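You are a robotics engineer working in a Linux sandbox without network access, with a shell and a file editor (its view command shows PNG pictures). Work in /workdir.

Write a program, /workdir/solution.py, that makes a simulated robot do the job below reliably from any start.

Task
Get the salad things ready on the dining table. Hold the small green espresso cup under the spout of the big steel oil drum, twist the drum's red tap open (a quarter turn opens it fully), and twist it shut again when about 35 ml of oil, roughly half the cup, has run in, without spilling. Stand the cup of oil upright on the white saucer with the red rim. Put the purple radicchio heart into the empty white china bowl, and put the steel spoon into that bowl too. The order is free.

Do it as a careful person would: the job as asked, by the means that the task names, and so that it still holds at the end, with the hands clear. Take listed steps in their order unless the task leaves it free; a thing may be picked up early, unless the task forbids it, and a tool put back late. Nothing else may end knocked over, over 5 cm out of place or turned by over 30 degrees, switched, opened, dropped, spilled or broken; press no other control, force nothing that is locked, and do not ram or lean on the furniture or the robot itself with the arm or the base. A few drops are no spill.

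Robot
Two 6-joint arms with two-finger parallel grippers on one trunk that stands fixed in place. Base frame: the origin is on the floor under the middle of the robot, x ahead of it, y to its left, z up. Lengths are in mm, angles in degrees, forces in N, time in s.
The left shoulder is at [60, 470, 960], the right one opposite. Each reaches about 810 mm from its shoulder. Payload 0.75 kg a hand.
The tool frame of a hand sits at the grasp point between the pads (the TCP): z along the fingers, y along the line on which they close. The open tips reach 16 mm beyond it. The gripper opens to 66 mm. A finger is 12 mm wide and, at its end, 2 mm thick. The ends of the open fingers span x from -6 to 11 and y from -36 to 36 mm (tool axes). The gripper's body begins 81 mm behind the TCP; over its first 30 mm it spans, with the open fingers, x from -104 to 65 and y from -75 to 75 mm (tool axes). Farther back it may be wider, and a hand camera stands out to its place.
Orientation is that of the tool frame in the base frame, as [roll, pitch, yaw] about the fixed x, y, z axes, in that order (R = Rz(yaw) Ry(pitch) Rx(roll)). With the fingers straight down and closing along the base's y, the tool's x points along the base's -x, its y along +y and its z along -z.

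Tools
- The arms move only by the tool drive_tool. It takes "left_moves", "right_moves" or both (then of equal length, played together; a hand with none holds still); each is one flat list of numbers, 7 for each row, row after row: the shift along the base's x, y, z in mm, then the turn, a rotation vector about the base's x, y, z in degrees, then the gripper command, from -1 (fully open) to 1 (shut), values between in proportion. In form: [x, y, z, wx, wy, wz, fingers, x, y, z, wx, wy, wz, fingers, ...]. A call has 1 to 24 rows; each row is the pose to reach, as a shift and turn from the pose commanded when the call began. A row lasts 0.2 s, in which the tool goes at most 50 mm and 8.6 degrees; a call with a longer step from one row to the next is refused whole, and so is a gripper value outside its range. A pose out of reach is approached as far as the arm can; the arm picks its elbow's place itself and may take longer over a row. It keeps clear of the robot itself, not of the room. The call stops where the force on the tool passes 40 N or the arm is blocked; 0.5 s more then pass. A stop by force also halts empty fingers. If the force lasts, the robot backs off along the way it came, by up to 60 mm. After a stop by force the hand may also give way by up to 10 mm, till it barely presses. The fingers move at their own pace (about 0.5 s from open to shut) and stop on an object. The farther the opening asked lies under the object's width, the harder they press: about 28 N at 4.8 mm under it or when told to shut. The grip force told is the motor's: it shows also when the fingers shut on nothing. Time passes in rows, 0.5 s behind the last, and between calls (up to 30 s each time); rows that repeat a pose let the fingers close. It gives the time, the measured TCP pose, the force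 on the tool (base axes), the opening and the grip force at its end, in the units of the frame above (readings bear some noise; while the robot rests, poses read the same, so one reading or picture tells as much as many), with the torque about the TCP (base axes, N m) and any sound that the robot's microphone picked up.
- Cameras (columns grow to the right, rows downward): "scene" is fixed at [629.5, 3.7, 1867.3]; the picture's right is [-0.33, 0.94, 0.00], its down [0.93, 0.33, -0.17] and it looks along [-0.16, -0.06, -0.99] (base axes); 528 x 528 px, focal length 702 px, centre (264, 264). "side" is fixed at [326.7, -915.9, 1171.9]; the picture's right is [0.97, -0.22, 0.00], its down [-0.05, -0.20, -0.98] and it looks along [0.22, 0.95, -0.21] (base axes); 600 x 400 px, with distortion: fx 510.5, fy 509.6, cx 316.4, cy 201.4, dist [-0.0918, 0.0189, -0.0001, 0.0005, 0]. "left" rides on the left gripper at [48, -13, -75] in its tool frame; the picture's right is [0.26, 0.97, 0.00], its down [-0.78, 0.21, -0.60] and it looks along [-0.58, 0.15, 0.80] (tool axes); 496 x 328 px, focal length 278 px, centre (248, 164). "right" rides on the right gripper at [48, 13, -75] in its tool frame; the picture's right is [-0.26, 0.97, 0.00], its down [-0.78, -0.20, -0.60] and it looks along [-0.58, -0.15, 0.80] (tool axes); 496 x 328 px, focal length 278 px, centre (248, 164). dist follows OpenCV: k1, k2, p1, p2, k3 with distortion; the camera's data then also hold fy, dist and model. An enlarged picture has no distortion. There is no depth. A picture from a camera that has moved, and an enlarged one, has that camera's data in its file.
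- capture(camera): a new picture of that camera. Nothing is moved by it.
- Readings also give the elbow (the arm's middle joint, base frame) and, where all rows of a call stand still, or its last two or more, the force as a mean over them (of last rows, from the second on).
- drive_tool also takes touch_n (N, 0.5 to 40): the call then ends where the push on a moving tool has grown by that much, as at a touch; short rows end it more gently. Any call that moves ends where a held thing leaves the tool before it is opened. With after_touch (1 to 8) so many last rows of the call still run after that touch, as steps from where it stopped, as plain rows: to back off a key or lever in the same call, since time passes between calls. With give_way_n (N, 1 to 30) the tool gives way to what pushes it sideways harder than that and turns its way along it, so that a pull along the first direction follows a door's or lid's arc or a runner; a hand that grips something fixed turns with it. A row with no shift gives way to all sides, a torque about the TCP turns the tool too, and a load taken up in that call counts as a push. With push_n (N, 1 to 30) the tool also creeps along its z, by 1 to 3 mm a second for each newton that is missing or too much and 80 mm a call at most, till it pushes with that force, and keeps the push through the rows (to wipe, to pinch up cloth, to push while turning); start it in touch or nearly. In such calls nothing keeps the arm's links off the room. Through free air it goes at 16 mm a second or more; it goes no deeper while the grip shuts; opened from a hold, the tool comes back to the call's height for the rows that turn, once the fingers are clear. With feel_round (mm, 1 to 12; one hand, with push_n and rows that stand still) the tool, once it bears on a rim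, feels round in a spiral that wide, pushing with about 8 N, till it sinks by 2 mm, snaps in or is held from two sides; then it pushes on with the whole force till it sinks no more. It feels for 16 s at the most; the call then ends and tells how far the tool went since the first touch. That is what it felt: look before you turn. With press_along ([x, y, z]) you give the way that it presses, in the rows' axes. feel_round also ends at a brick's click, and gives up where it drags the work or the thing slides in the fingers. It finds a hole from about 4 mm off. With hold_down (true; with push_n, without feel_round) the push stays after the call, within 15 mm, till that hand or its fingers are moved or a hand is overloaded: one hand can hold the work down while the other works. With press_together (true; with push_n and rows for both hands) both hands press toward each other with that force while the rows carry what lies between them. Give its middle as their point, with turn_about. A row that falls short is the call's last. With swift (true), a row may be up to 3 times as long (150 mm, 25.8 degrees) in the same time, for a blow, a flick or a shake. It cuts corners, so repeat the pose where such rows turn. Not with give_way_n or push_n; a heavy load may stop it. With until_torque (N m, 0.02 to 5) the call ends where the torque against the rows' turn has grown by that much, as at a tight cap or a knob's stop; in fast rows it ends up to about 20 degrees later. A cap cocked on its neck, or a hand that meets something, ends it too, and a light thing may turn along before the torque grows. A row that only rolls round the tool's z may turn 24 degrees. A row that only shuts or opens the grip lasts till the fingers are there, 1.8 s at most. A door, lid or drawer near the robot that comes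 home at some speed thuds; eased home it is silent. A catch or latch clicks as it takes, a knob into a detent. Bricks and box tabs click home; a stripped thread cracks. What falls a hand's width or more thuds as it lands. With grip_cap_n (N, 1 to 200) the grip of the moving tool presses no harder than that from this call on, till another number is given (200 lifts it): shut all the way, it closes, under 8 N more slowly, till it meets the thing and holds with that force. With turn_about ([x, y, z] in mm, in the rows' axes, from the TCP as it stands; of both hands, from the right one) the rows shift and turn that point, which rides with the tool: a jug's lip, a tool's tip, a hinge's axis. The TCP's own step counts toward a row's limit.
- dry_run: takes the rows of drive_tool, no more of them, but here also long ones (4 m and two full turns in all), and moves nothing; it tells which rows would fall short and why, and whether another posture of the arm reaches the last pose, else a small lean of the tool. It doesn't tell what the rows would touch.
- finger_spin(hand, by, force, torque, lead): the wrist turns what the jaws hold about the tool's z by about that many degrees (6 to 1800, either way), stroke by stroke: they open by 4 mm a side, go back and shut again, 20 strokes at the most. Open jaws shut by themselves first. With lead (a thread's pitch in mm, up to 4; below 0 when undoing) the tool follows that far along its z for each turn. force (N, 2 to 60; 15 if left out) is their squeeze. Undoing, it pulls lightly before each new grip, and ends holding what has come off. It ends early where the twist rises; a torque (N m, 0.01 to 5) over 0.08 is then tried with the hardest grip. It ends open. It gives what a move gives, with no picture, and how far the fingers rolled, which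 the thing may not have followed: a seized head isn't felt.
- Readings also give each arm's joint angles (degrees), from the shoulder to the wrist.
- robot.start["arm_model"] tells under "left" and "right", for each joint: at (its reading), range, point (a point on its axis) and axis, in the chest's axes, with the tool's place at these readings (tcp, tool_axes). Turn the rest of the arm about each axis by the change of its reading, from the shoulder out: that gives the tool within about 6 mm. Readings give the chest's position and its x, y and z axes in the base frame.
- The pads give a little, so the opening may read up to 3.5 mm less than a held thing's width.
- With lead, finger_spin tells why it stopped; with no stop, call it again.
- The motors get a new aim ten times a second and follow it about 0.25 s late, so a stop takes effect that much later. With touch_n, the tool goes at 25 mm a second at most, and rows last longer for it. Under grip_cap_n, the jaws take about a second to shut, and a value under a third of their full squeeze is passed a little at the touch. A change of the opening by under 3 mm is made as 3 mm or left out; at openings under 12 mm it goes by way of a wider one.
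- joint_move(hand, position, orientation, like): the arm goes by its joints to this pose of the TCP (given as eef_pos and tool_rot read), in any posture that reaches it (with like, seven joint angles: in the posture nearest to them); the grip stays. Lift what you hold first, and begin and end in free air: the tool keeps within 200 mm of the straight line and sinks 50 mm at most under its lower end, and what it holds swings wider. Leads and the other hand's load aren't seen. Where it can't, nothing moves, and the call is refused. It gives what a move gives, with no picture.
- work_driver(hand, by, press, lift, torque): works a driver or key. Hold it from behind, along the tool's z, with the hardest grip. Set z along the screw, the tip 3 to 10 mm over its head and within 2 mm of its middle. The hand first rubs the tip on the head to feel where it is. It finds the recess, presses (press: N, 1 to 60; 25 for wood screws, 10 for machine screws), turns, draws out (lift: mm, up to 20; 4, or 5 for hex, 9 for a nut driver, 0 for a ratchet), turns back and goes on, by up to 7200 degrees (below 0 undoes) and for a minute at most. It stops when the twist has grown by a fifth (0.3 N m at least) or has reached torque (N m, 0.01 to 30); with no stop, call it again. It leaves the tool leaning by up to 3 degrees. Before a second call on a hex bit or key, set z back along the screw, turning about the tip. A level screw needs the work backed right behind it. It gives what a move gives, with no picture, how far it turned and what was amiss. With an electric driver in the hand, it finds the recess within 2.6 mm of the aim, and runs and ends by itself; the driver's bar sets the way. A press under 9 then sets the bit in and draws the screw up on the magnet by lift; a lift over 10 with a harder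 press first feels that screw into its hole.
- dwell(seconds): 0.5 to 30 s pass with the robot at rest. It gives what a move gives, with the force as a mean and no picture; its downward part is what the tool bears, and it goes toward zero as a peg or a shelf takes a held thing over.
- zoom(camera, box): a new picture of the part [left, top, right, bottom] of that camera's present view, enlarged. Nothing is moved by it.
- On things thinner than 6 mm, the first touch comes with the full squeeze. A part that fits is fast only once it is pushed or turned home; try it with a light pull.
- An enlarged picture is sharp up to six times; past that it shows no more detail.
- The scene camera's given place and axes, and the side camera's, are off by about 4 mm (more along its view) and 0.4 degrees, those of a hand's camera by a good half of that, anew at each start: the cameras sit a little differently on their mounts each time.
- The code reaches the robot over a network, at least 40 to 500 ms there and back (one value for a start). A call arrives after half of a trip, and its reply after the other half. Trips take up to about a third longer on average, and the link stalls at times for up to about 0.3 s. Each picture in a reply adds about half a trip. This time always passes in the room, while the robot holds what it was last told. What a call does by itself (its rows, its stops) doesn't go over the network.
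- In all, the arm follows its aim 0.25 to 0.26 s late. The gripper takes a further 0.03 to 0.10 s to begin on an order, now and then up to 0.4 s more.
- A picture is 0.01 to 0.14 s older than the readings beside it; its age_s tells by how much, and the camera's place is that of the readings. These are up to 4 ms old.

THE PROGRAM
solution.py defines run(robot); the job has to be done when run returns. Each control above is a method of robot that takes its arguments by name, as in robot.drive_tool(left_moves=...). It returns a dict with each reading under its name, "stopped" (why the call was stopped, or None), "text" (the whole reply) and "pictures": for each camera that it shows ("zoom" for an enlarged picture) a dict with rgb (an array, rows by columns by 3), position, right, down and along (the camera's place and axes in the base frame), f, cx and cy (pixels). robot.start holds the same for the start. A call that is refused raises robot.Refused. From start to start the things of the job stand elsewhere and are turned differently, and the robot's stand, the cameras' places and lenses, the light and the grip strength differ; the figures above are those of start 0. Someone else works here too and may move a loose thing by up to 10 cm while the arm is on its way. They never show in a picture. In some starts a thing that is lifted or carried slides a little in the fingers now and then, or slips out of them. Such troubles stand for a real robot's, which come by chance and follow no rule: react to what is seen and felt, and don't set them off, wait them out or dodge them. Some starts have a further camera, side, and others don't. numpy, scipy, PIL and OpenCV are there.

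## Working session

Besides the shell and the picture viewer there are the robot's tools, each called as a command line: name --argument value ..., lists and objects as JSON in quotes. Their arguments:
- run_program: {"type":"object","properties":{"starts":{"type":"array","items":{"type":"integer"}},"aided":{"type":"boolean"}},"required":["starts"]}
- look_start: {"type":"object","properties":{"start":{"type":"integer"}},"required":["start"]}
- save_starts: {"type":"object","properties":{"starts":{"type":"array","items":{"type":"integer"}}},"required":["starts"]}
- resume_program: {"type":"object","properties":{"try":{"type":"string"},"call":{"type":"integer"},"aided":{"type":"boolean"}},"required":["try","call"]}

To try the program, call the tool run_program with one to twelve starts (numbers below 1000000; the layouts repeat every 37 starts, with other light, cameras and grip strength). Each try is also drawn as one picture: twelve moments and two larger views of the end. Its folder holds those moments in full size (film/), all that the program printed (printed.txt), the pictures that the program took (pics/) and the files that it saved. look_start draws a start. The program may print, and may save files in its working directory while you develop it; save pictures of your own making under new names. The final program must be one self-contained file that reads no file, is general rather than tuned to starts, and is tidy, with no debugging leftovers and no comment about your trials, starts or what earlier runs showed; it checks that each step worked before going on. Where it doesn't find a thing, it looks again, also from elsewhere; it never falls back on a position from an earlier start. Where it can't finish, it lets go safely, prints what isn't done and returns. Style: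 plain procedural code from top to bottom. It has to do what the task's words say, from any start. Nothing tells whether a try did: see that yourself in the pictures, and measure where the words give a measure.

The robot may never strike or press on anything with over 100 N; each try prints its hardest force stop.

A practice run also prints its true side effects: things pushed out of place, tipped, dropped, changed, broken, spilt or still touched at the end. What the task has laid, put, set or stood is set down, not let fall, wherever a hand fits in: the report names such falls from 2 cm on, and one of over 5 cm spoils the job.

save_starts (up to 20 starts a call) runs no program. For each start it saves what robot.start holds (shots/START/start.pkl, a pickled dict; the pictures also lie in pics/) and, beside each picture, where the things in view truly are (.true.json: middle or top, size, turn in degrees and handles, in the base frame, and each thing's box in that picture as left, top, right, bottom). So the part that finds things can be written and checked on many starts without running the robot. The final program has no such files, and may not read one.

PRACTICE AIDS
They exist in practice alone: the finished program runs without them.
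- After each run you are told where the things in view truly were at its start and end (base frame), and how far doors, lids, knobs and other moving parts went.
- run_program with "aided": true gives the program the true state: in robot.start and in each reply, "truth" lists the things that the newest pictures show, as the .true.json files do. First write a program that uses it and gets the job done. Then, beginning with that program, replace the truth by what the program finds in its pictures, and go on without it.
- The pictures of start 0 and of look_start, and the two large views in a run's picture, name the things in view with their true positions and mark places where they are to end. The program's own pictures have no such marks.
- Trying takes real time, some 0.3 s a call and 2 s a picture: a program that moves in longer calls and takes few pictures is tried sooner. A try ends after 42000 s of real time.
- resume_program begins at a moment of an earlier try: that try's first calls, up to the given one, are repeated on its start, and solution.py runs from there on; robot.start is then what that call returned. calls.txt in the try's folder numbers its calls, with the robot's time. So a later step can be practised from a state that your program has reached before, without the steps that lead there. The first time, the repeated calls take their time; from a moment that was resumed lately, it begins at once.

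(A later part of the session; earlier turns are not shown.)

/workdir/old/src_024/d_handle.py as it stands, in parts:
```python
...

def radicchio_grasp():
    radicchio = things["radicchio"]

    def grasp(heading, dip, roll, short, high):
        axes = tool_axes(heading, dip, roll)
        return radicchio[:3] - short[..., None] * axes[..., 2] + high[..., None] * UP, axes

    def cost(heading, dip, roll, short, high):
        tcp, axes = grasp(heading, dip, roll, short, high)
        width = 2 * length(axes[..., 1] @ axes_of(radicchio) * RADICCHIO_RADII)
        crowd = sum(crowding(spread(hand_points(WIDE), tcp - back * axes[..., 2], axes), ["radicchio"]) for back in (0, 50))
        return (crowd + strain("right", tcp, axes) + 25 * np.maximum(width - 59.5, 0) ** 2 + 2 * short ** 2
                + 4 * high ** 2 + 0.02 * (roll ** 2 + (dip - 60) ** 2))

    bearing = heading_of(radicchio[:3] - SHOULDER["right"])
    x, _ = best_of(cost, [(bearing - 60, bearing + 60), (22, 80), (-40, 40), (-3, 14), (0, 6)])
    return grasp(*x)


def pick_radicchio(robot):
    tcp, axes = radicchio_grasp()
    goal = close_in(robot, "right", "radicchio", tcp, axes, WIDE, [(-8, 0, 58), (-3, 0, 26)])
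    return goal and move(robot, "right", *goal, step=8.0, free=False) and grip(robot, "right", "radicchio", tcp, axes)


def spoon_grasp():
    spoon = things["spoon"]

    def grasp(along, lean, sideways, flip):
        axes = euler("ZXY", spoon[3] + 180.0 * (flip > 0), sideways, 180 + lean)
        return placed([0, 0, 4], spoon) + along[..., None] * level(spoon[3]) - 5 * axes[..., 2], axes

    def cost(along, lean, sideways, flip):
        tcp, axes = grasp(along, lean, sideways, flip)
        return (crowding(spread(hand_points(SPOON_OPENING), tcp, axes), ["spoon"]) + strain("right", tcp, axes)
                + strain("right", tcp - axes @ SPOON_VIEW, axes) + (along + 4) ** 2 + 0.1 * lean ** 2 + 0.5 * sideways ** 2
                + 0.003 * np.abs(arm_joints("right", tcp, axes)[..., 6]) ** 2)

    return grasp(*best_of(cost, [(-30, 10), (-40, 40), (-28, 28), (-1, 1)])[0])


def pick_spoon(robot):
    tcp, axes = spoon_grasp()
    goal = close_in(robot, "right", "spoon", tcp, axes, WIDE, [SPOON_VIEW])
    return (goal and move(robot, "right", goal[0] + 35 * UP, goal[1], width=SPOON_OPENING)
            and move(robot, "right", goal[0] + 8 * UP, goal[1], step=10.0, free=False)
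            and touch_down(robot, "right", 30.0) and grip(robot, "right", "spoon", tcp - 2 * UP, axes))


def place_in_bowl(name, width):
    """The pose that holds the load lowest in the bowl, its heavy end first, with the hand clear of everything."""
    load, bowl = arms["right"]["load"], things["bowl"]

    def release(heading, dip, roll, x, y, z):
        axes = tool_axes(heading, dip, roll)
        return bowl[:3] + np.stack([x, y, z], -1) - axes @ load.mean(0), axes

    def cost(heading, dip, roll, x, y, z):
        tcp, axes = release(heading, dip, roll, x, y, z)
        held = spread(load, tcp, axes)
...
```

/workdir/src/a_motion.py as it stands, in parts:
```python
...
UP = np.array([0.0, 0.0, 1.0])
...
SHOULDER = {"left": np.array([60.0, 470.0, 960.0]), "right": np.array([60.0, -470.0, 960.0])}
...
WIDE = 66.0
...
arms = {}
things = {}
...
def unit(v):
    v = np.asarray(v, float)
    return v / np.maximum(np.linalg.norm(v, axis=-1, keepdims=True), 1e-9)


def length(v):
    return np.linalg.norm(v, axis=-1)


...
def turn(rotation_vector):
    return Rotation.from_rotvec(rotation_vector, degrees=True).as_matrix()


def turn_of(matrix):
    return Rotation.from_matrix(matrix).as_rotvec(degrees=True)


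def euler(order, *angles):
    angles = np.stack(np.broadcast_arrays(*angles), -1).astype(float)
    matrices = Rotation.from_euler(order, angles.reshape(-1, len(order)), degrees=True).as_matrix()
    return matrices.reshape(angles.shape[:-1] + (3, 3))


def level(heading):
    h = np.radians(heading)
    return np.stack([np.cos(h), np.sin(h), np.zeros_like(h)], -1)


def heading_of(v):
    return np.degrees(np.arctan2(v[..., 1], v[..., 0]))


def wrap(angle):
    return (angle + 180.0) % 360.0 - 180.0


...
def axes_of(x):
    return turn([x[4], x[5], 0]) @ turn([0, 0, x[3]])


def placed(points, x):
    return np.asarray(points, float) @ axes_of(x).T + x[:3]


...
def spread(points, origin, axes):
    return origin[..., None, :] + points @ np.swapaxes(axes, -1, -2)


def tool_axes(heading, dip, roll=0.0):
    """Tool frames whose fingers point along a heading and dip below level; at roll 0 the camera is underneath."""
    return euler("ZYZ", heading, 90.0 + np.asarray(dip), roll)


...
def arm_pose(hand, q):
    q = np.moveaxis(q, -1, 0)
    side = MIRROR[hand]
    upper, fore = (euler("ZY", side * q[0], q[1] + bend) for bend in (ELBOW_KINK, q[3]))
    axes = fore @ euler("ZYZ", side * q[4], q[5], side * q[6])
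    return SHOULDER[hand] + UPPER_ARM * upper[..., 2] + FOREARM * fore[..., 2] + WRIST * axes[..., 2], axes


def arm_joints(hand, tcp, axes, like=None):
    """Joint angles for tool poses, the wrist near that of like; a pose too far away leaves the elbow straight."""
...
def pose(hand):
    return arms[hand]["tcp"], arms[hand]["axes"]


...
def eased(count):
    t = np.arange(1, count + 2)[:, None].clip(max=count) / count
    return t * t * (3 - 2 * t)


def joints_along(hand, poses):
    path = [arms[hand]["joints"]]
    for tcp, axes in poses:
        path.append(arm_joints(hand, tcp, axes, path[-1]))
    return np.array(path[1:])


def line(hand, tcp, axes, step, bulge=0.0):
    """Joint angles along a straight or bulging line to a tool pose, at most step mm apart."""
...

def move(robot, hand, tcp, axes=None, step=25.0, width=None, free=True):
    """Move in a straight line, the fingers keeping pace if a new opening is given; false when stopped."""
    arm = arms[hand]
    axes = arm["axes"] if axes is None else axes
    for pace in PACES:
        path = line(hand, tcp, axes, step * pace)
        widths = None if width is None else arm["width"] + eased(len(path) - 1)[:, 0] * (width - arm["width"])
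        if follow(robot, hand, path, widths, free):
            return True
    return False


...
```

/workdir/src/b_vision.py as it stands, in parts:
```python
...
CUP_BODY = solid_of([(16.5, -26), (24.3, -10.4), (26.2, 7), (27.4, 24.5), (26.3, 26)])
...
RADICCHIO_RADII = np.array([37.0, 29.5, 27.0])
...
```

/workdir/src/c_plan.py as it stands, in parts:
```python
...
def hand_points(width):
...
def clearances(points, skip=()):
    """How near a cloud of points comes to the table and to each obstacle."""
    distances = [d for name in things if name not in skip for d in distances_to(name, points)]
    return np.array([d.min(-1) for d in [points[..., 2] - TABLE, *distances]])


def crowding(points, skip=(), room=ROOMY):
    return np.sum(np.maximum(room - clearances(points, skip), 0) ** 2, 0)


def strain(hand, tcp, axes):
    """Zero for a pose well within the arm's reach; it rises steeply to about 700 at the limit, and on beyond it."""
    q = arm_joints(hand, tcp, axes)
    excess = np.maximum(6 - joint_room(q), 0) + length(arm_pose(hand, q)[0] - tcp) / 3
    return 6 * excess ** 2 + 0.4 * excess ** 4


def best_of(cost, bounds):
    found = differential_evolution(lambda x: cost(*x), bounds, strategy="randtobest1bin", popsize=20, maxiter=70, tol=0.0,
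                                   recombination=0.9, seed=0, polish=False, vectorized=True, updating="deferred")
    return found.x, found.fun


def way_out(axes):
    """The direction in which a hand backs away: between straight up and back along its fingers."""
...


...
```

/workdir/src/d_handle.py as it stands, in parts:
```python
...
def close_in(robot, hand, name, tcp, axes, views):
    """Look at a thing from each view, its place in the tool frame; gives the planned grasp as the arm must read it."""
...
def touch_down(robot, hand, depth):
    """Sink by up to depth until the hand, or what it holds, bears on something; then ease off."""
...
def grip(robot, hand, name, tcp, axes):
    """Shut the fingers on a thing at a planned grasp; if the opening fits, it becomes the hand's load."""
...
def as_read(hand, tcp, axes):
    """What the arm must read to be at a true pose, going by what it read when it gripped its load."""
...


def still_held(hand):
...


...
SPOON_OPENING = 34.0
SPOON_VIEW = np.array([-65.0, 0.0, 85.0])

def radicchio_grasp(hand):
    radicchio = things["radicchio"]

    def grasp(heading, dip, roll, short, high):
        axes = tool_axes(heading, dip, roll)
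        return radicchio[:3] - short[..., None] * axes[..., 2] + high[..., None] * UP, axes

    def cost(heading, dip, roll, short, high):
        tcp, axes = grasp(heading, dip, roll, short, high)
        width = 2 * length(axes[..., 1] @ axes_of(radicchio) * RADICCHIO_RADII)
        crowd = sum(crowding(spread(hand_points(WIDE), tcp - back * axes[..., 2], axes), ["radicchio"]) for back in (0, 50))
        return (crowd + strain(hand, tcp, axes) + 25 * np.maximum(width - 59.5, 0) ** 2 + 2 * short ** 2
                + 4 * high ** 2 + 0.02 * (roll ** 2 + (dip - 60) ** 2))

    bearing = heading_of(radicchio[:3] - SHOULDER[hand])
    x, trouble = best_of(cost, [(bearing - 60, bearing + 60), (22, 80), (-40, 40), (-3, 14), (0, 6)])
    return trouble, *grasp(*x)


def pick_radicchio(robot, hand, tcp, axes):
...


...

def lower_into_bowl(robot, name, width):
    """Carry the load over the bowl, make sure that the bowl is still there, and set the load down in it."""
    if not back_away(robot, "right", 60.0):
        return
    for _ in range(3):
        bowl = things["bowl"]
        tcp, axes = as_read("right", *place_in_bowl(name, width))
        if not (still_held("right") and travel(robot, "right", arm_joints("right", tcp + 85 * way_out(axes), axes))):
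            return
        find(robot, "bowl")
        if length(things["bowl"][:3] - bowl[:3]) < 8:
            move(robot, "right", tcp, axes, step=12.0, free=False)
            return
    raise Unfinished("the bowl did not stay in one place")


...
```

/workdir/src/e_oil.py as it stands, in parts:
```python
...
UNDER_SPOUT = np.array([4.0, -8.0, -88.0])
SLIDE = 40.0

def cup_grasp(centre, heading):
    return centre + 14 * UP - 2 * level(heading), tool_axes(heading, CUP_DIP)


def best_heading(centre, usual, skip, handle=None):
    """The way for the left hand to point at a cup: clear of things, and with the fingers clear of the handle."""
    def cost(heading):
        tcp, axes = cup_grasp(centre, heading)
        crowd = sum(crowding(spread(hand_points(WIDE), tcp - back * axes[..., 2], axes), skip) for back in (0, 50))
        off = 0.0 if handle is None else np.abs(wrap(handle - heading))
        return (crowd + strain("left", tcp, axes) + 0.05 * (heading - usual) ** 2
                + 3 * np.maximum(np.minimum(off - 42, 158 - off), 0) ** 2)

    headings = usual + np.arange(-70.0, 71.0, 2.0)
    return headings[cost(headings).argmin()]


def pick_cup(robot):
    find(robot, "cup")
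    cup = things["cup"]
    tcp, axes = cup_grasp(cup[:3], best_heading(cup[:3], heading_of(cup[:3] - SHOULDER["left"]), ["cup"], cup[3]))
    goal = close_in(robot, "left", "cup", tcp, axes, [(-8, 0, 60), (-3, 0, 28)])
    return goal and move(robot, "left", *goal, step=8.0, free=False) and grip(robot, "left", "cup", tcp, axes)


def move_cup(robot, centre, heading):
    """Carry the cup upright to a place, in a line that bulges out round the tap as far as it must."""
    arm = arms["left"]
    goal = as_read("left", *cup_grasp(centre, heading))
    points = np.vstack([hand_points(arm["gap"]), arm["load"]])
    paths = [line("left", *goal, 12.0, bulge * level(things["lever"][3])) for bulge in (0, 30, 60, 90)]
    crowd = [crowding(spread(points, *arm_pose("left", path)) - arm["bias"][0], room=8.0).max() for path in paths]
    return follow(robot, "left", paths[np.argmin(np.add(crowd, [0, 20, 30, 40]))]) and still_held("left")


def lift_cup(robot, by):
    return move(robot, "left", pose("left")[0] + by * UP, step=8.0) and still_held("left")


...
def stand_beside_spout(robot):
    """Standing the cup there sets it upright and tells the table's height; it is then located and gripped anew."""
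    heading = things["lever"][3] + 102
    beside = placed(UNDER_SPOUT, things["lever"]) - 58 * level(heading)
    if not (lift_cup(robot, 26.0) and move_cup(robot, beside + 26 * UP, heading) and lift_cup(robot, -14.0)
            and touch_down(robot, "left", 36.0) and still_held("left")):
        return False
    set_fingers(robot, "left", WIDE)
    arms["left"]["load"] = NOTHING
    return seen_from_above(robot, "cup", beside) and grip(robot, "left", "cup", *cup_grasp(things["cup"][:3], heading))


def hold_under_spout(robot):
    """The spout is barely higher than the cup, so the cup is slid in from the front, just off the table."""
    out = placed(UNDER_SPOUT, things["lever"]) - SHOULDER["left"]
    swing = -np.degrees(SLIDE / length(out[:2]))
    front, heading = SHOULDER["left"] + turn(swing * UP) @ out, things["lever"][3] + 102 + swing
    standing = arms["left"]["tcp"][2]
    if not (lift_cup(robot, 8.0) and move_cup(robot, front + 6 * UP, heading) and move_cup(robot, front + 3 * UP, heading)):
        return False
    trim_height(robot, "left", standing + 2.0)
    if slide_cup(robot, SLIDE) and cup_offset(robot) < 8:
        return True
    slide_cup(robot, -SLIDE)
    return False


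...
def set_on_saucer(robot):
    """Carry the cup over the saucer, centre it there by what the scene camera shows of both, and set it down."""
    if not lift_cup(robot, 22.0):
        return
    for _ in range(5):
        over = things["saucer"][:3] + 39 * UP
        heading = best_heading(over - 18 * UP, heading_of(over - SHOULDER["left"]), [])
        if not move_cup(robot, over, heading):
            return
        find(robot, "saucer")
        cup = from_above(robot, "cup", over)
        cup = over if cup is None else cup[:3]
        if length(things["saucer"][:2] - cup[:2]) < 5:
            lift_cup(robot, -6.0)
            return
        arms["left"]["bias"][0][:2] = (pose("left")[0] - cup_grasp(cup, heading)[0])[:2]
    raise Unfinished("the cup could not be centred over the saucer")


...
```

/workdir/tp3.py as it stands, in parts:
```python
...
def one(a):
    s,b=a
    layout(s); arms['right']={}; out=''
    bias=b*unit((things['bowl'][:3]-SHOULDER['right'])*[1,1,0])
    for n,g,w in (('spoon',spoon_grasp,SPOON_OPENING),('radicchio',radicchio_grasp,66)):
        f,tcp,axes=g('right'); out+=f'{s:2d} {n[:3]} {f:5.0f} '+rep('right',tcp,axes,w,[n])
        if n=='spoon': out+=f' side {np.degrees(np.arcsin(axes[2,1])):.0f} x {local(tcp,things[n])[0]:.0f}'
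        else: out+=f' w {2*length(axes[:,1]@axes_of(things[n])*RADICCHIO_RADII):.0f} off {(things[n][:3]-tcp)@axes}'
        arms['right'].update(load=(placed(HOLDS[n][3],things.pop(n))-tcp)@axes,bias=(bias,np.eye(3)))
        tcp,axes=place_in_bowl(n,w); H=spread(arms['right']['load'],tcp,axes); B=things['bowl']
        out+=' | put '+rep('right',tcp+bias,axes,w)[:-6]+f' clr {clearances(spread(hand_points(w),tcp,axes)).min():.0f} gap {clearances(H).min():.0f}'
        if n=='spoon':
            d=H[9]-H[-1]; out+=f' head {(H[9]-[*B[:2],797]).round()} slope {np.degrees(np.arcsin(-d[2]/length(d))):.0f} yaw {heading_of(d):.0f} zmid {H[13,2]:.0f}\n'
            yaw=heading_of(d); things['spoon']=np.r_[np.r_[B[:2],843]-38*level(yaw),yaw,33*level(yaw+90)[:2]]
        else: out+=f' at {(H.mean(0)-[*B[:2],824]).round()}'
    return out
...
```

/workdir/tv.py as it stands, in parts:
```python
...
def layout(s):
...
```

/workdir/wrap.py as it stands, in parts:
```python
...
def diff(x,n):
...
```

View /tmp/m.png

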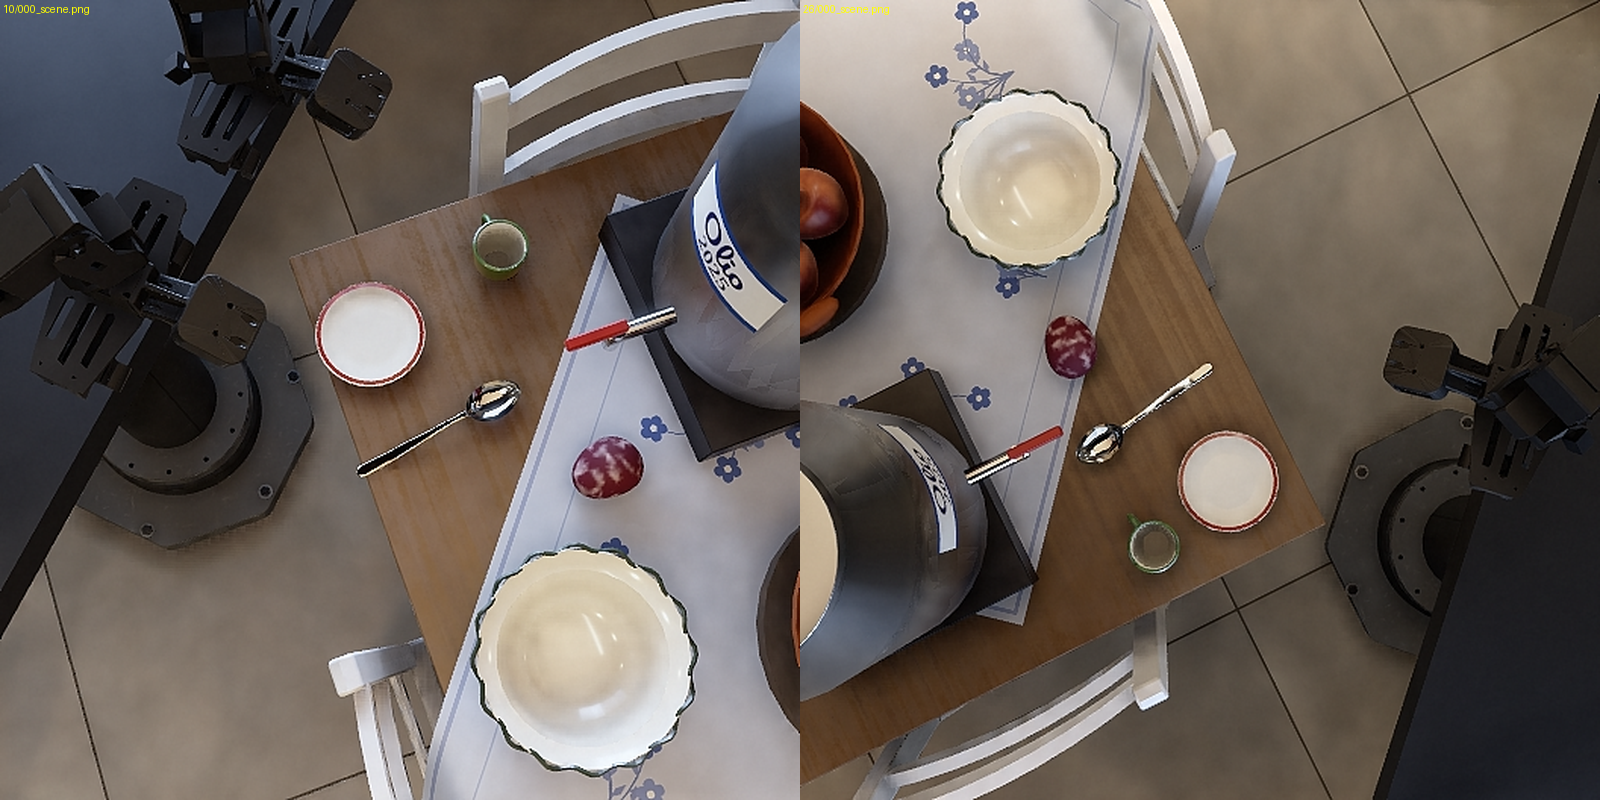

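```bash
cd /workdir
python - <<'E'
p='src/a_motion.py'; s=open(p).read()
old=s[s.index('def joints_along('):s.index('def move(')]
new='''def line(hand, tcp, axes, step):
    """Joint angles along a straight line towards a tool pose, at most step mm apart, as far as the arm reaches."""
    start, start_axes = pose(hand)
    stops = np.linspace(tcp, start, 60)
    ends = arm_joints(hand, stops, axes)
    tcp = stops[np.argmax((ends[:, 1] < 70.2) & (ends[:, 3] > 22))]
    swing = turn_of(axes @ start_axes.T)
    path = [arms[hand]["joints"]]
    for t in eased(int(1.5 * max(length(tcp - start) / step, length(swing) / min(6.0, step / 2.5))) + 2):
        path.append(arm_joints(hand, start + t * (tcp - start), turn(t * swing) @ start_axes, path[-1]))
    return np.array(path[1:])


'''
s=s.replace(old,new); open(p,'w').write(s)

p='src/d_handle.py'; s=open(p).read()
old=s[s.index('def radicchio_grasp('):s.index('def lower_into_bowl(')]
new='''def pick_radicchio(robot):
    tcp, axes = radicchio_grasp()
    goal = close_in(robot, "right", "radicchio", tcp, axes, [(-8, 0, 58), (-3, 0, 26)])
    return goal and move(robot, "right", *goal, step=8.0, free=False) and grip(robot, "right", "radicchio", tcp, axes)


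def spoon_grasp():
    spoon = things["spoon"]

    def grasp(along, lean, sideways, flip):
        axes = euler("ZXY", spoon[3] + 180.0 * (flip > 0), sideways, 180 + lean)
        return placed([0, 0, 4], spoon) + along[..., None] * level(spoon[3]) - 5 * axes[..., 2], axes

    def cost(along, lean, sideways, flip):
        tcp, axes = grasp(along, lean, sideways, flip)
        return (crowding(spread(hand_points(SPOON_OPENING), tcp, axes), ["spoon"]) + strain("right", tcp + 30 * UP, axes)
                + strain("right", tcp + 10 * unit((tcp - SHOULDER["right"]) * [1, 1, 0]), axes)
                + strain("right", tcp - axes @ SPOON_VIEW, axes) + (along + 4) ** 2 + 0.1 * lean ** 2 + 0.3 * sideways ** 2
                + 0.003 * np.abs(arm_joints("right", tcp, axes)[..., 6]) ** 2)

    return grasp(*best_of(cost, [(-30, 10), (-45, 45), (-35, 35), (-1, 1)])[0])


def pick_spoon(robot):
    """The fingertips go down to the table, and stay there as they close even if the hand leans to one side."""
    tcp, axes = spoon_grasp()
    goal = close_in(robot, "right", "spoon", tcp, axes, [SPOON_VIEW])
    return (goal and move(robot, "right", goal[0] + 35 * UP, goal[1], width=SPOON_OPENING)
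            and move(robot, "right", goal[0] + 10 * UP, goal[1], step=10.0, free=False) and touch_down(robot, "right", 32.0)
            and move(robot, "right", pose("right")[0] - 9 * abs(axes[2, 1]) * UP, width=SPOON_OPENING - 18, free=False)
            and grip(robot, "right", "spoon", tcp, axes))


def place_in_bowl(name, width):
    """The pose that holds the load lowest in the bowl, its heavy end first, with the hand clear of everything."""
    load, bowl = arms["right"]["load"], things["bowl"]

    def release(heading, dip, roll, x, y, z):
        axes = tool_axes(heading, dip, roll)
        return bowl[:3] + np.stack([x, y, z], -1) - axes @ load.mean(0), axes

    def cost(heading, dip, roll, x, y, z):
        tcp, axes = release(heading, dip, roll, x, y, z)
        held = spread(load, tcp, axes)
        return (4 * crowding(spread(hand_points(width), tcp, axes), room=13.0) + strain("right", *as_read("right", tcp, axes))
                + 20 * crowding(held, room=3.0) + 10 * crowding(held + 25 * way_out(axes)[:, None], room=5.0)
                + 0.1 * (x ** 2 + y ** 2) + 0.002 * roll ** 2 + 0.4 * (z + 54) ** 2 + 6 * z
                + 3 * held[:, :10, 2].mean(-1) * (name == "spoon"))

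    bearing = heading_of(bowl[:3] - SHOULDER["right"])
    return release(*best_of(cost, [(bearing - 50, bearing + 50), (15, 90), (-170, 170), (-55, 55), (-55, 55), (-65, 15)])[0])


'''
rad='''def radicchio_grasp():
    """The radicchio barely fits between the fingers, and it pops out unless their tips get past its middle."""
    radicchio = things["radicchio"]

    def grasp(heading, dip, roll, short, high):
        axes = tool_axes(heading, dip, roll)
        return radicchio[:3] - short[..., None] * axes[..., 2] + high[..., None] * UP, axes

    def cost(heading, dip, roll, short, high):
        tcp, axes = grasp(heading, dip, roll, short, high)
        width = 2 * length(axes[..., 1] @ axes_of(radicchio) * RADICCHIO_RADII)
        crowd = sum(crowding(spread(hand_points(WIDE), tcp - back * axes[..., 2], axes), ["radicchio"], 15.0)
                    for back in (0, 50))
        return (crowd + strain("right", tcp - 0.5 * short[..., None] * axes[..., 2], axes)
                + 25 * np.maximum(width - 59.5, 0) ** 2 + 4 * short ** 2 + 4 * high ** 2 + 0.02 * (roll ** 2 + (dip - 60) ** 2))

    bearing = heading_of(radicchio[:3] - SHOULDER["right"])
    return grasp(*best_of(cost, [(bearing - 60, bearing + 60), (20, 80), (-40, 40), (0, 16), (0, 8)])[0])


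'''
s=s.replace(old,rad+new); open(p,'w').write(s)

p='src/e_oil.py'; s=open(p).read()
old=s[s.index('def move_cup('):s.index('def lift_cup(')]
new='''def upright_at(q, tcp, cup_axis):
    """Joint angles near q, with its twist of the forearm, that hold the cup upright at a point."""
    def misses(change):
        at, axes = arm_pose("left", q + change * [1, 1, 0, 1, 0, 1, 1])
        return np.r_[at - tcp, 100 * (axes @ cup_axis)[:2], 0.15 * change]

    return q + least_squares(misses, np.zeros(7), max_nfev=8).x * [1, 1, 0, 1, 0, 1, 1]


def move_cup(robot, centre, skew=0.0):
    """Carry the cup to a place, with the hand in line with the arm or skewed, bulging out round the tap if need be."""
    arm = arms["left"]
    grasp = cup_grasp(centre, heading_of(centre - SHOULDER["left"]) + skew)
    tcp, axes = as_read("left", *grasp)
    change = arm_joints("left", *grasp) - arm["joints"]
    t = eased(int(max(length(tcp - arm["tcp"]) / 8, np.abs(change).max() / 4)) + 2)
    guesses = arm["joints"] + t * change
    points = np.vstack([hand_points(arm["gap"]), arm["load"]])
    lines = [arm["tcp"] + t * (tcp - arm["tcp"]) + np.sin(np.pi * t) * bulge * level(things["lever"][3])
             for bulge in (0, 30, 60, 90)]
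    crowd = [crowding(spread(points, tcps - arm["bias"][0], arm_pose("left", guesses)[1]), room=8.0).max() for tcps in lines]
    tcps = lines[np.argmin(np.add(crowd, [0, 20, 30, 40]))]
    return follow(robot, "left", [upright_at(q, at, axes[2]) for q, at in zip(guesses, tcps)]) and still_held("left")


'''
s=s.replace(old,new)
s=s.replace('''def best_heading(centre, usual, skip, handle=None):
    """The way for the left hand to point at a cup: clear of things, and with the fingers clear of the handle."""
    def cost(heading):
        tcp, axes = cup_grasp(centre, heading)
        crowd = sum(crowding(spread(hand_points(WIDE), tcp - back * axes[..., 2], axes), skip) for back in (0, 50))
        off = 0.0 if handle is None else np.abs(wrap(handle - heading))
        return (crowd + strain("left", tcp, axes) + 0.05 * (heading - usual) ** 2
                + 3 * np.maximum(np.minimum(off - 42, 158 - off), 0) ** 2)

    headings = usual + np.arange(-70.0, 71.0, 2.0)
    return headings[cost(headings).argmin()]
''','''def best_skew(centre, skip, handle=None):
    """The way for the left hand to point at a cup: clear of things, and with the fingers clear of the handle."""
    skews = np.arange(-70.0, 71.0, 2.0)
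    tcp, axes = cup_grasp(centre, skews)
    crowd = sum(crowding(spread(hand_points(WIDE), tcp - back * axes[..., 2], axes), skip) for back in (0, 50))
    off = 0.0 if handle is None else np.abs(wrap(handle - heading_of(axes[..., 2])))
    cost = crowd + strain("left", tcp, axes) + 0.05 * skews ** 2 + 3 * np.maximum(np.minimum(off - 42, 158 - off), 0) ** 2
    return skews[cost.argmin()]
''')
s=s.replace('''def cup_grasp(centre, heading):
    return''','''def cup_grasp(centre, skew=0.0):
    """The left hand on a cup, pointing away from its shoulder or skewed from that."""
    heading = heading_of(centre - SHOULDER["left"]) + skew
    return''')
s=s.replace('''cup_grasp(cup[:3], best_heading(cup[:3], heading_of(cup[:3] - SHOULDER["left"]), ["cup"], cup[3]))''','''cup_grasp(cup[:3], best_skew(cup[:3], ["cup"], cup[3]))''')
s=s.replace('''    grasp = cup_grasp(centre, heading_of(centre - SHOULDER["left"]) + skew)
''','''    grasp = cup_grasp(centre, skew)
''')
s=s.replace('''Carry the cup to a place, with the hand in line with the arm or skewed, bulging out round the tap if need be.''','''Carry the cup to a place, in a line that bulges out round the tap as far as it must.''')
s=s.replace('''    heading = things["lever"][3] + 102
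    beside = placed(UNDER_SPOUT, things["lever"]) - 58 * level(heading)
    if not (lift_cup(robot, 26.0) and move_cup(robot, beside + 26 * UP, heading) and''','''    under = placed(UNDER_SPOUT, things["lever"])
    beside = under - 58 * level(heading_of(under - SHOULDER["left"]))
    if not (lift_cup(robot, 26.0) and move_cup(robot, beside + 26 * UP) and''')
s=s.replace('''*cup_grasp(things["cup"][:3], heading))''','''*cup_grasp(things["cup"][:3]))''')
s=s.replace('''    swing = -np.degrees(SLIDE / length(out[:2]))
    front, heading = SHOULDER["left"] + turn(swing * UP) @ out, things["lever"][3] + 102 + swing
''','''    front = SHOULDER["left"] + turn(-np.degrees(SLIDE / length(out[:2])) * UP) @ out
''')
s=s.replace("move_cup(robot, front + 6 * UP, heading) and move_cup(robot, front + 3 * UP, heading)","move_cup(robot, front + 6 * UP) and move_cup(robot, front + 3 * UP)")
s=s.replace('''        heading = best_heading(over - 18 * UP, heading_of(over - SHOULDER["left"]), [])
        if not move_cup(robot, over, heading):''','''        skew = best_skew(over - 18 * UP, [])
        if not move_cup(robot, over, skew):''').replace("cup_grasp(cup, heading)[0]","cup_grasp(cup, skew)[0]")
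open(p,'w').write(s)
E
sed -i "s/f,tcp,axes=g('right')/tcp,axes=g(); f=0/; 1i import warnings; warnings.simplefilter('ignore')" tp3.py
python tp3.py "[(s,0) for s in (0,1,3,6,7,9,10,14,17,19,26)]+[(3,12),(14,12)]"
cat > tc2.py <<'E'
import warnings; warnings.simplefilter('ignore')
exec(open('tv.py').read().split("def "+"one")[0])
def follow(robot,hand,path,*a,**k):
    P=np.array(path); t,R=arm_pose('left',P); A=arms['left']
    tilt=np.degrees(np.arccos((R@AX)[:,2].clip(max=1)))
    c=clearances(spread(np.vstack([hand_points(53),A['load']]),t-A['bias'][0],R))
    print(f"   n{len(P)} q0 {A['joints'].round()[4:]} q1 {P[-1].round()[4:]} step {np.abs(np.diff(P,axis=0)).max():.0f} tilt {tilt.max():.1f}/{tilt[-1]:.1f} z {t[:,2].min():.0f}-{t[:,2].max():.0f} clr {c.min(1)[0]:.0f}/{c.min(1)[1:].min():.0f}",end='')
    A.update(joints=P[-1],tcp=t[-1],axes=R[-1]); return True
rng=np.random.default_rng(1)
for s in range(27):
    layout(s); things.pop('spoon'); things.pop('radicchio'); cup=things['cup']
    sk=best_skew(cup[:3],['cup'],cup[3]); tcp,axes=cup_grasp(cup[:3],sk)
    shift=rng.normal(0,1,3)*[9,9,3]; twist=turn(rng.normal(0,2.5,3))
    A=arms['left']=dict(load=(placed(CUP_BODY[::3],things.pop('cup'))-tcp)@axes,bias=(shift,twist),gap=53,held_gap=53)
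    A['tcp'],A['axes']=as_read('left',tcp+26*UP,axes); A['joints']=arm_joints('left',A['tcp'],A['axes']); AX=A['axes'][2].copy()
    under=placed(UNDER_SPOUT,things['lever']); beside=under-58*level(heading_of(under-SHOULDER['left']))
    print(f'{s:2d} skew {sk:3.0f}',end=''); t0=time.time(); move_cup(None,beside+26*UP); dt=time.time()-t0
    out=under-SHOULDER['left']; front=SHOULDER['left']+turn(-np.degrees(SLIDE/length(out[:2]))*UP)@out
    A['tcp'],A['axes']=as_read('left',*cup_grasp(front+25*UP)); A['joints']=upright_at(arm_joints('left',*cup_grasp(front+25*UP)),A['tcp'],AX)
    over=things['saucer'][:3]+39*UP; sk=best_skew(over-18*UP,[]); print(f' | {sk:3.0f}',end=''); move_cup(None,over,sk); print(f' {dt:.1f}s')
E
python tc2.py
```

```text
 0 spo     0 hdr[31 73  0] q[46 70 -1 48  4] clr 0/16 side -0 x -0 | put hdr[28 47  0] q[ 61  40   8  37 -12] clr clr 11 gap 2 head [-17.  -9.  14.] slope 25 yaw -152 zmid 847
 0 rad     0 hdr[25 33 -4] q[ 64  48 -47  16  50] clr 10/11 w 61 off [1.  0.1 1.7] | put hdr[ 12  69 -11] q[58 38 -4 63  1] clr clr 10 gap 2 at [-29. -14.  27.]
 1 spo     0 hdr[ 73  83 -35] q[ 58  44   4  72 -70] clr -0/61 side -4 x -3 | put hdr[ 42  56 -30] q[ 60  38  15  51 -57] clr clr 12 gap 2 head [-21. -19.  18.] slope 23 yaw -106 zmid 848
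 1 rad     0 hdr[25 33 -4] q[ 64  48 -47  16  50] clr 10/11 w 61 off [1.  0.1 1.7] | put hdr[ 27  66 -19] q[ 58  37   4  60 -29] clr clr 10 gap 2 at [-12. -28.  28.]
 3 spo     0 hdr[50 70  0] q[ 59  45   4  57 -13] clr -0/50 side 0 x -7 | put hdr[ 29  45 101] q[63 33 10 39 86] cl clr 7 gap 3 head [ 16. -31.  36.] slope 21 yaw -55 zmid 861
 3 rad     0 hdr[19 35  0] q[ 63  48 -46  21  55] clr 11/32 w 59 off [ 0.7 -0.   1. ] | put hdr[32 44 -3] q[ 63  35  19  39 -30] cl clr 8 gap 7 at [-19. -21.  37.]
 6 spo     0 hdr[30 90  0] q[53 53  0 74 15] clr 2/44 side -0 x -4 | put hdr[ 32  53 135] q[ 56  47   8  41 122] cl clr 9 gap 2 head [-10. -19.  16.] slope 24 yaw -97 zmid 847
 6 rad     0 hdr[33 33 -2] q[ 53  72  69  -5 -68] clr 11/12 w 60 off [0.9 0.  1.4] | put hdr[ 21  67 -21] q[ 58  37   1  61 -23] clr clr 10 gap 3 at [-15. -29.  28.]
 7 spo     0 hdr[23 89  0] q[57 45  0 76 19] clr 2/49 side -0 x -5 | put hdr[ 41  58 136] q[ 59  38  13  53 112] clr clr 11 gap 2 head [-10. -24.  18.] slope 23 yaw -90 zmid 847
 7 rad     0 hdr[25 33 -4] q[ 64  48 -47  16  50] clr 10/11 w 61 off [1.  0.1 1.7] | put hdr[ 40  65 -10] q[ 58  37  11  61 -35] clr clr 11 gap 2 at [-16. -24.  28.]
 9 spo     0 hdr[-20  83 -81] q[ 57  45  -6  74 -23] clr -0/16 side -7 x -3 | put hdr[ 42  58 -38] q[ 60  38  14  53 -64] clr clr 12 gap 2 head [-16. -22.  18.] slope 23 yaw -96 zmid 848
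 9 rad     0 hdr[25 33 -4] q[ 64  48 -47  16  50] clr 10/11 w 61 off [1.  0.1 1.7] | put hdr[ 36  65 -10] q[ 58  39   9  60 -31] clr clr 11 gap 2 at [-18. -23.  28.]
10 spo     0 hdr[53 75  0] q[58 45  2 62 -6] clr 0/38 side -0 x -6 | put hdr[ 43  52 116] q[61 36 14 47 94] clr clr 10 gap 3 head [ 13. -17.  19.] slope 27 yaw -59 zmid 852
10 rad     0 hdr[33 24 40] q[ 71  37 -51  11  95] clr 5/4 w 60 off [ 4.  -3.4 17.8] | put hdr[ 25  55 -28] q[ 59  38   0  48 -29] clr clr 11 gap 2 at [  9. -37.  23.]
14 spo     0 hdr[-3 76 20] q[ 59  44 -11  68  72] clr -1/52 side 5 x -6 | put hdr[ 36  51 108] q[62 34 11 46 90] cl clr 8 gap 3 head [  9. -30.  29.] slope 21 yaw -60 zmid 855
14 rad     0 hdr[41 35  0] q[63 48 -5 14  5] clr 11/27 w 59 off [ 0.7 -0.   1. ] | put hdr[35 53 -3] q[ 61  35  13  48 -24] cl clr 8 gap 3 at [-20. -21.  31.]
17 spo     0 hdr[-12  84 -61] q[ 57  46  -5  73 -11] clr -0/13 side -5 x -5 | put hdr[   1   59 -134] q[  60   38  -13   54 -109] clr clr 11 gap 2 head [-23.  11.  18.] slope 23 yaw 130 zmid 848
17 rad     0 hdr[25 33 -4] q[ 64  48 -47  16  50] clr 10/11 w 61 off [1.  0.1 1.7] | put hdr[17 65 19] q[59 38 -3 59 26] clr clr 11 gap 2 at [-24.  11.  26.]
19 spo     0 hdr[56 84 90] q[58 44  2 73 72] clr 0/35 side 6 x -3 | put hdr[ 41  58 -42] q[ 59  38  13  53 -67] clr clr 11 gap 2 head [-12. -23.  19.] slope 22 yaw -93 zmid 848
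19 rad     0 hdr[25 33 -4] q[ 64  48 -46  16  49] clr 10/10 w 61 off [1.  0.1 1.7] | put hdr[ 38  65 -10] q[ 58  39  10  60 -32] clr clr 11 gap 2 at [-17. -23.  28.]
26 spo     0 hdr[54 61  0] q[ 60  45  10  47 -19] clr -1/32 side -0 x -8 | put hdr[ 28  45 100] q[63 34 10 39 87] cl clr 7 gap 3 head [ 20. -23.  30.] slope 26 yaw -48 zmid 861
26 rad     0 hdr[ 8 32 40] q[ 67  41 -59  32 113] clr 0/38 w 63 off [ 3.  -2.5  7.8] | put hdr[27 47 -6] q[ 62  35  12  40 -24] cl clr 8 gap 5 at [-17. -27.  32.]
 3 spo     0 hdr[50 70  0] q[ 59  45   4  57 -13] clr -0/50 side 0 x -7 | put hdr[27 41 99] q[64 33 11 35 84] cl clr 6 gap 3 head [ 19. -32.  42.] slope 19 yaw -53 zmid 865
 3 rad     0 hdr[19 35  0] q[ 63  48 -46  21  55] clr 11/30 w 59 off [ 0.7 -0.   1. ] | put hdr[24 42 -4] q[ 63  35  10  35 -18] cl clr 8 gap 10 at [-20. -24.  39.]
14 spo     0 hdr[-3 76 20] q[ 59  44 -11  68  72] clr -1/52 side 5 x -6 | put hdr[ 34  48 104] q[63 33 11 42 88] cl clr 7 gap 3 head [ 12. -33.  35.] slope 18 yaw -58 zmid 859
14 rad     0 hdr[41 35  0] q[63 48 -5 14  5] clr 11/27 w 59 off [ 0.7 -0.   1. ] | put hdr[36 50  1] q[ 62  35  14  46 -21] cl clr 7 gap 3 at [-26. -16.  33.]
 0 skew  32   n23 q0 [ 78. -43. -43.] q1 [  0. -12.  -3.] step 5 tilt 0.1/0.1 z 857-857 clr 25/7 |   0   n13 q0 [ 0. -3. -3.] q1 [ 0. -9. -3.] step 2 tilt 0.0/0.0 z 856-857 clr 24/2 0.1s
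 1 skew  28   n19 q0 [ 68. -36. -42.] q1 [  0. -16.  -1.] step 6 tilt 0.1/0.0 z 857-857 clr 26/6 |   0   n30 q0 [ 0. -7. -1.] q1 [  0. -28.  -1.] step 2 tilt 0.0/0.0 z 856-857 clr 25/3 0.1s
 2 skew  18   n15 q0 [ 51. -27. -33.] q1 [  0. -16.   2.] step 5 tilt 0.0/0.0 z 855-855 clr 26/27 |   0   n27 q0 [ 0. -7.  2.] q1 [  0. -21.   2.] step 2 tilt 0.0/0.0 z 854-855 clr 25/2 0.1s
 3 skew  22   n22 q0 [ 78. -27. -60.] q1 [ 0. -2. -3.] step 6 tilt 0.2/0.1 z 856-856 clr 25/6 |   0   n29 q0 [-0. 10. -3.] q1 [  0. -17.  -3.] step 3 tilt 0.1/0.1 z 855-856 clr 24/1 0.1s
 4 skew  28   n22 q0 [ 77. -40. -47.] q1 [  0. -15.  -1.] step 5 tilt 0.1/0.0 z 855-855 clr 26/7 |   0   n13 q0 [ 0. -7. -1.] q1 [  0. -11.  -1.] step 1 tilt 0.0/0.0 z 854-855 clr 25/2 0.1s
 5 skew  28   n18 q0 [ 63. -29. -42.] q1 [  0. -10.   1.] step 6 tilt 0.1/0.1 z 855-855 clr 25/2 |   0   n25 q0 [ 0. -0.  1.] q1 [ -0. -14.   1.] step 2 tilt 0.1/0.1 z 854-855 clr 24/2 0.1s
 6 skew  22   n16 q0 [ 56. -37. -31.] q1 [  0. -19.   2.] step 6 tilt 0.1/0.1 z 856-857 clr 25/10 |   0   n32 q0 [  0. -10.   2.] q1 [  0. -31.   2.] step 2 tilt 0.1/0.1 z 856-857 clr 24/2 0.1s
 7 skew  28   n20 q0 [ 71. -37. -42.] q1 [  0. -14.   1.] step 6 tilt 0.1/0.0 z 856-856 clr 26/7 |   0   n28 q0 [ 0. -5.  1.] q1 [  0. -20.   1.] step 2 tilt 0.0/0.0 z 855-856 clr 25/2 0.1s
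 8 skew  24   n19 q0 [ 67. -33. -42.] q1 [  0. -12.   0.] step 6 tilt 0.1/0.0 z 857-857 clr 25/5 |   0   n29 q0 [ 0. -3.  0.] q1 [  0. -21.   0.] step 2 tilt 0.0/0.0 z 856-857 clr 24/2 0.1s
 9 skew  32   n22 q0 [ 69. -46. -33.] q1 [  0. -18.   1.] step 5 tilt 0.0/0.0 z 859-859 clr 25/7 |   0   n20 q0 [ 0. -9.  1.] q1 [  0. -17.   1.] step 1 tilt 0.0/0.0 z 858-859 clr 24/3 0.1s
10 skew  20   n16 q0 [ 56. -36. -31.] q1 [  0. -20.  -0.] step 6 tilt 0.0/0.0 z 853-853 clr 26/10 |   0   n28 q0 [  0. -12.  -0.] q1 [  0. -27.  -0.] step 2 tilt 0.0/0.0 z 852-853 clr 25/2 0.1s
11 skew  28   n20 q0 [ 71. -33. -44.] q1 [  0. -11.   1.] step 6 tilt 0.1/0.1 z 851-851 clr 25/7 |   0   n28 q0 [ 0. -2.  1.] q1 [  0. -22.   1.] step 2 tilt 0.1/0.1 z 850-851 clr 24/2 0.1s
12 skew  22   n16 q0 [ 49. -35. -23.] q1 [  0. -18.   5.] step 5 tilt 0.1/0.1 z 857-857 clr 25/6 |   0   n14 q0 [ 0. -9.  5.] q1 [  0. -13.   5.] step 1 tilt 0.1/0.1 z 856-857 clr 24/3 0.1s
13 skew  28   n19 q0 [ 64. -41. -33.] q1 [  0. -21.   3.] step 5 tilt 0.1/0.1 z 858-858 clr 25/7 |   0   n27 q0 [  0. -12.   3.] q1 [  0. -28.   3.] step 2 tilt 0.1/0.1 z 857-858 clr 24/2 0.1s
14 skew  -4   n11 q0 [-23. -15.  17.] q1 [  0. -12.  -1.] step 3 tilt 0.0/0.0 z 854-854 clr 26/30 |   0   n31 q0 [ 0. -2. -1.] q1 [  0. -28.  -1.] step 2 tilt 0.0/0.0 z 853-854 clr 25/2 0.0s
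15 skew -70   n30 q0 [  62.   72. -111.] q1 [  0. -10.   5.] step 107 tilt 15.8/0.1 z 854-862 clr 22/-29 |   0   n30 q0 [ 0. -1.  5.] q1 [  0. -20.   5.] step 2 tilt 0.1/0.1 z 855-856 clr 24/2 0.2s
16 skew  28   n19 q0 [ 65. -38. -39.] q1 [  0. -18.  -2.] step 5 tilt 0.0/0.0 z 852-852 clr 25/6 |   0   n29 q0 [  0. -10.  -2.] q1 [ -0. -30.  -2.] step 2 tilt 0.1/0.1 z 851-852 clr 24/3 0.1s
17 skew  28   n18 q0 [ 64. -38. -33.] q1 [  0. -19.   4.] step 6 tilt 0.1/0.1 z 860-860 clr 25/8 |   0   n24 q0 [  0. -10.   4.] q1 [  0. -21.   4.] step 1 tilt 0.1/0.1 z 859-860 clr 24/3 0.1s
18 skew  28   n19 q0 [ 68. -35. -44.] q1 [  0. -14.  -2.] step 6 tilt 0.1/0.0 z 854-854 clr 26/6 |   0   n24 q0 [ 0. -5. -2.] q1 [  0. -19.  -2.] step 2 tilt 0.0/0.0 z 853-854 clr 25/3 0.1s
19 skew -40   n26 q0 [-96. -47.  64.] q1 [  0. -19.  -1.] step 6 tilt 0.2/0.1 z 854-854 clr 25/22 |  12   n24 q0 [  0. -11.  -1.] q1 [ 33. -35. -19.] step 3 tilt 0.1/0.1 z 853-854 clr 24/3 0.2s
20 skew  28   n23 q0 [ 82. -29. -54.] q1 [ 0. -3.  4.] step 6 tilt 0.2/0.2 z 849-849 clr 24/6 |   0   n14 q0 [0. 6. 4.] q1 [0. 2. 4.] step 1 tilt 0.2/0.2 z 848-849 clr 23/3 0.1s
21 skew  24   n18 q0 [ 62. -37. -38.] q1 [  0. -18.  -2.] step 5 tilt 0.1/0.1 z 853-853 clr 25/13 |   0   n27 q0 [  0. -10.  -2.] q1 [  0. -27.  -2.] step 2 tilt 0.1/0.0 z 852-853 clr 24/3 0.1s
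22 skew  12   n19 q0 [ 38. -32. -22.] q1 [  0. -17.   1.] step 3 tilt 0.0/0.0 z 855-855 clr 26/15 |   0   n33 q0 [ 0. -8.  1.] q1 [  0. -30.   1.] step 2 tilt 0.0/0.0 z 854-855 clr 25/2 0.1s
23 skew  28   n18 q0 [ 63. -34. -37.] q1 [  0. -15.   2.] step 6 tilt 0.0/0.0 z 853-853 clr 25/4 |   0   n27 q0 [ 0. -6.  2.] q1 [  0. -19.   2.] step 2 tilt 0.0/0.0 z 852-853 clr 24/2 0.1s
24 skew  28   n20 q0 [ 69. -35. -40.] q1 [  0. -13.   3.] step 5 tilt 0.1/0.0 z 855-855 clr 25/7 |   0   n28 q0 [ 0. -4.  3.] q1 [  0. -19.   3.] step 2 tilt 0.0/0.0 z 854-855 clr 24/2 0.1s
25 skew  28   n21 q0 [ 73. -39. -49.] q1 [  0. -16.  -5.] step 5 tilt 0.1/0.0 z 853-853 clr 25/8 |   0   n21 q0 [ 0. -7. -5.] q1 [ -0. -14.  -5.] step 1 tilt 0.0/0.0 z 852-853 clr 24/2 0.1s
26 skew  24   n20 q0 [ 70. -31. -46.] q1 [ 0. -5.  1.] step 6 tilt 0.1/0.0 z 850-850 clr 25/5 |   0   n27 q0 [-0.  6.  1.] q1 [ -0. -16.   1.] step 3 tilt 0.0/0.0 z 849-850 clr 24/2 0.1s
```

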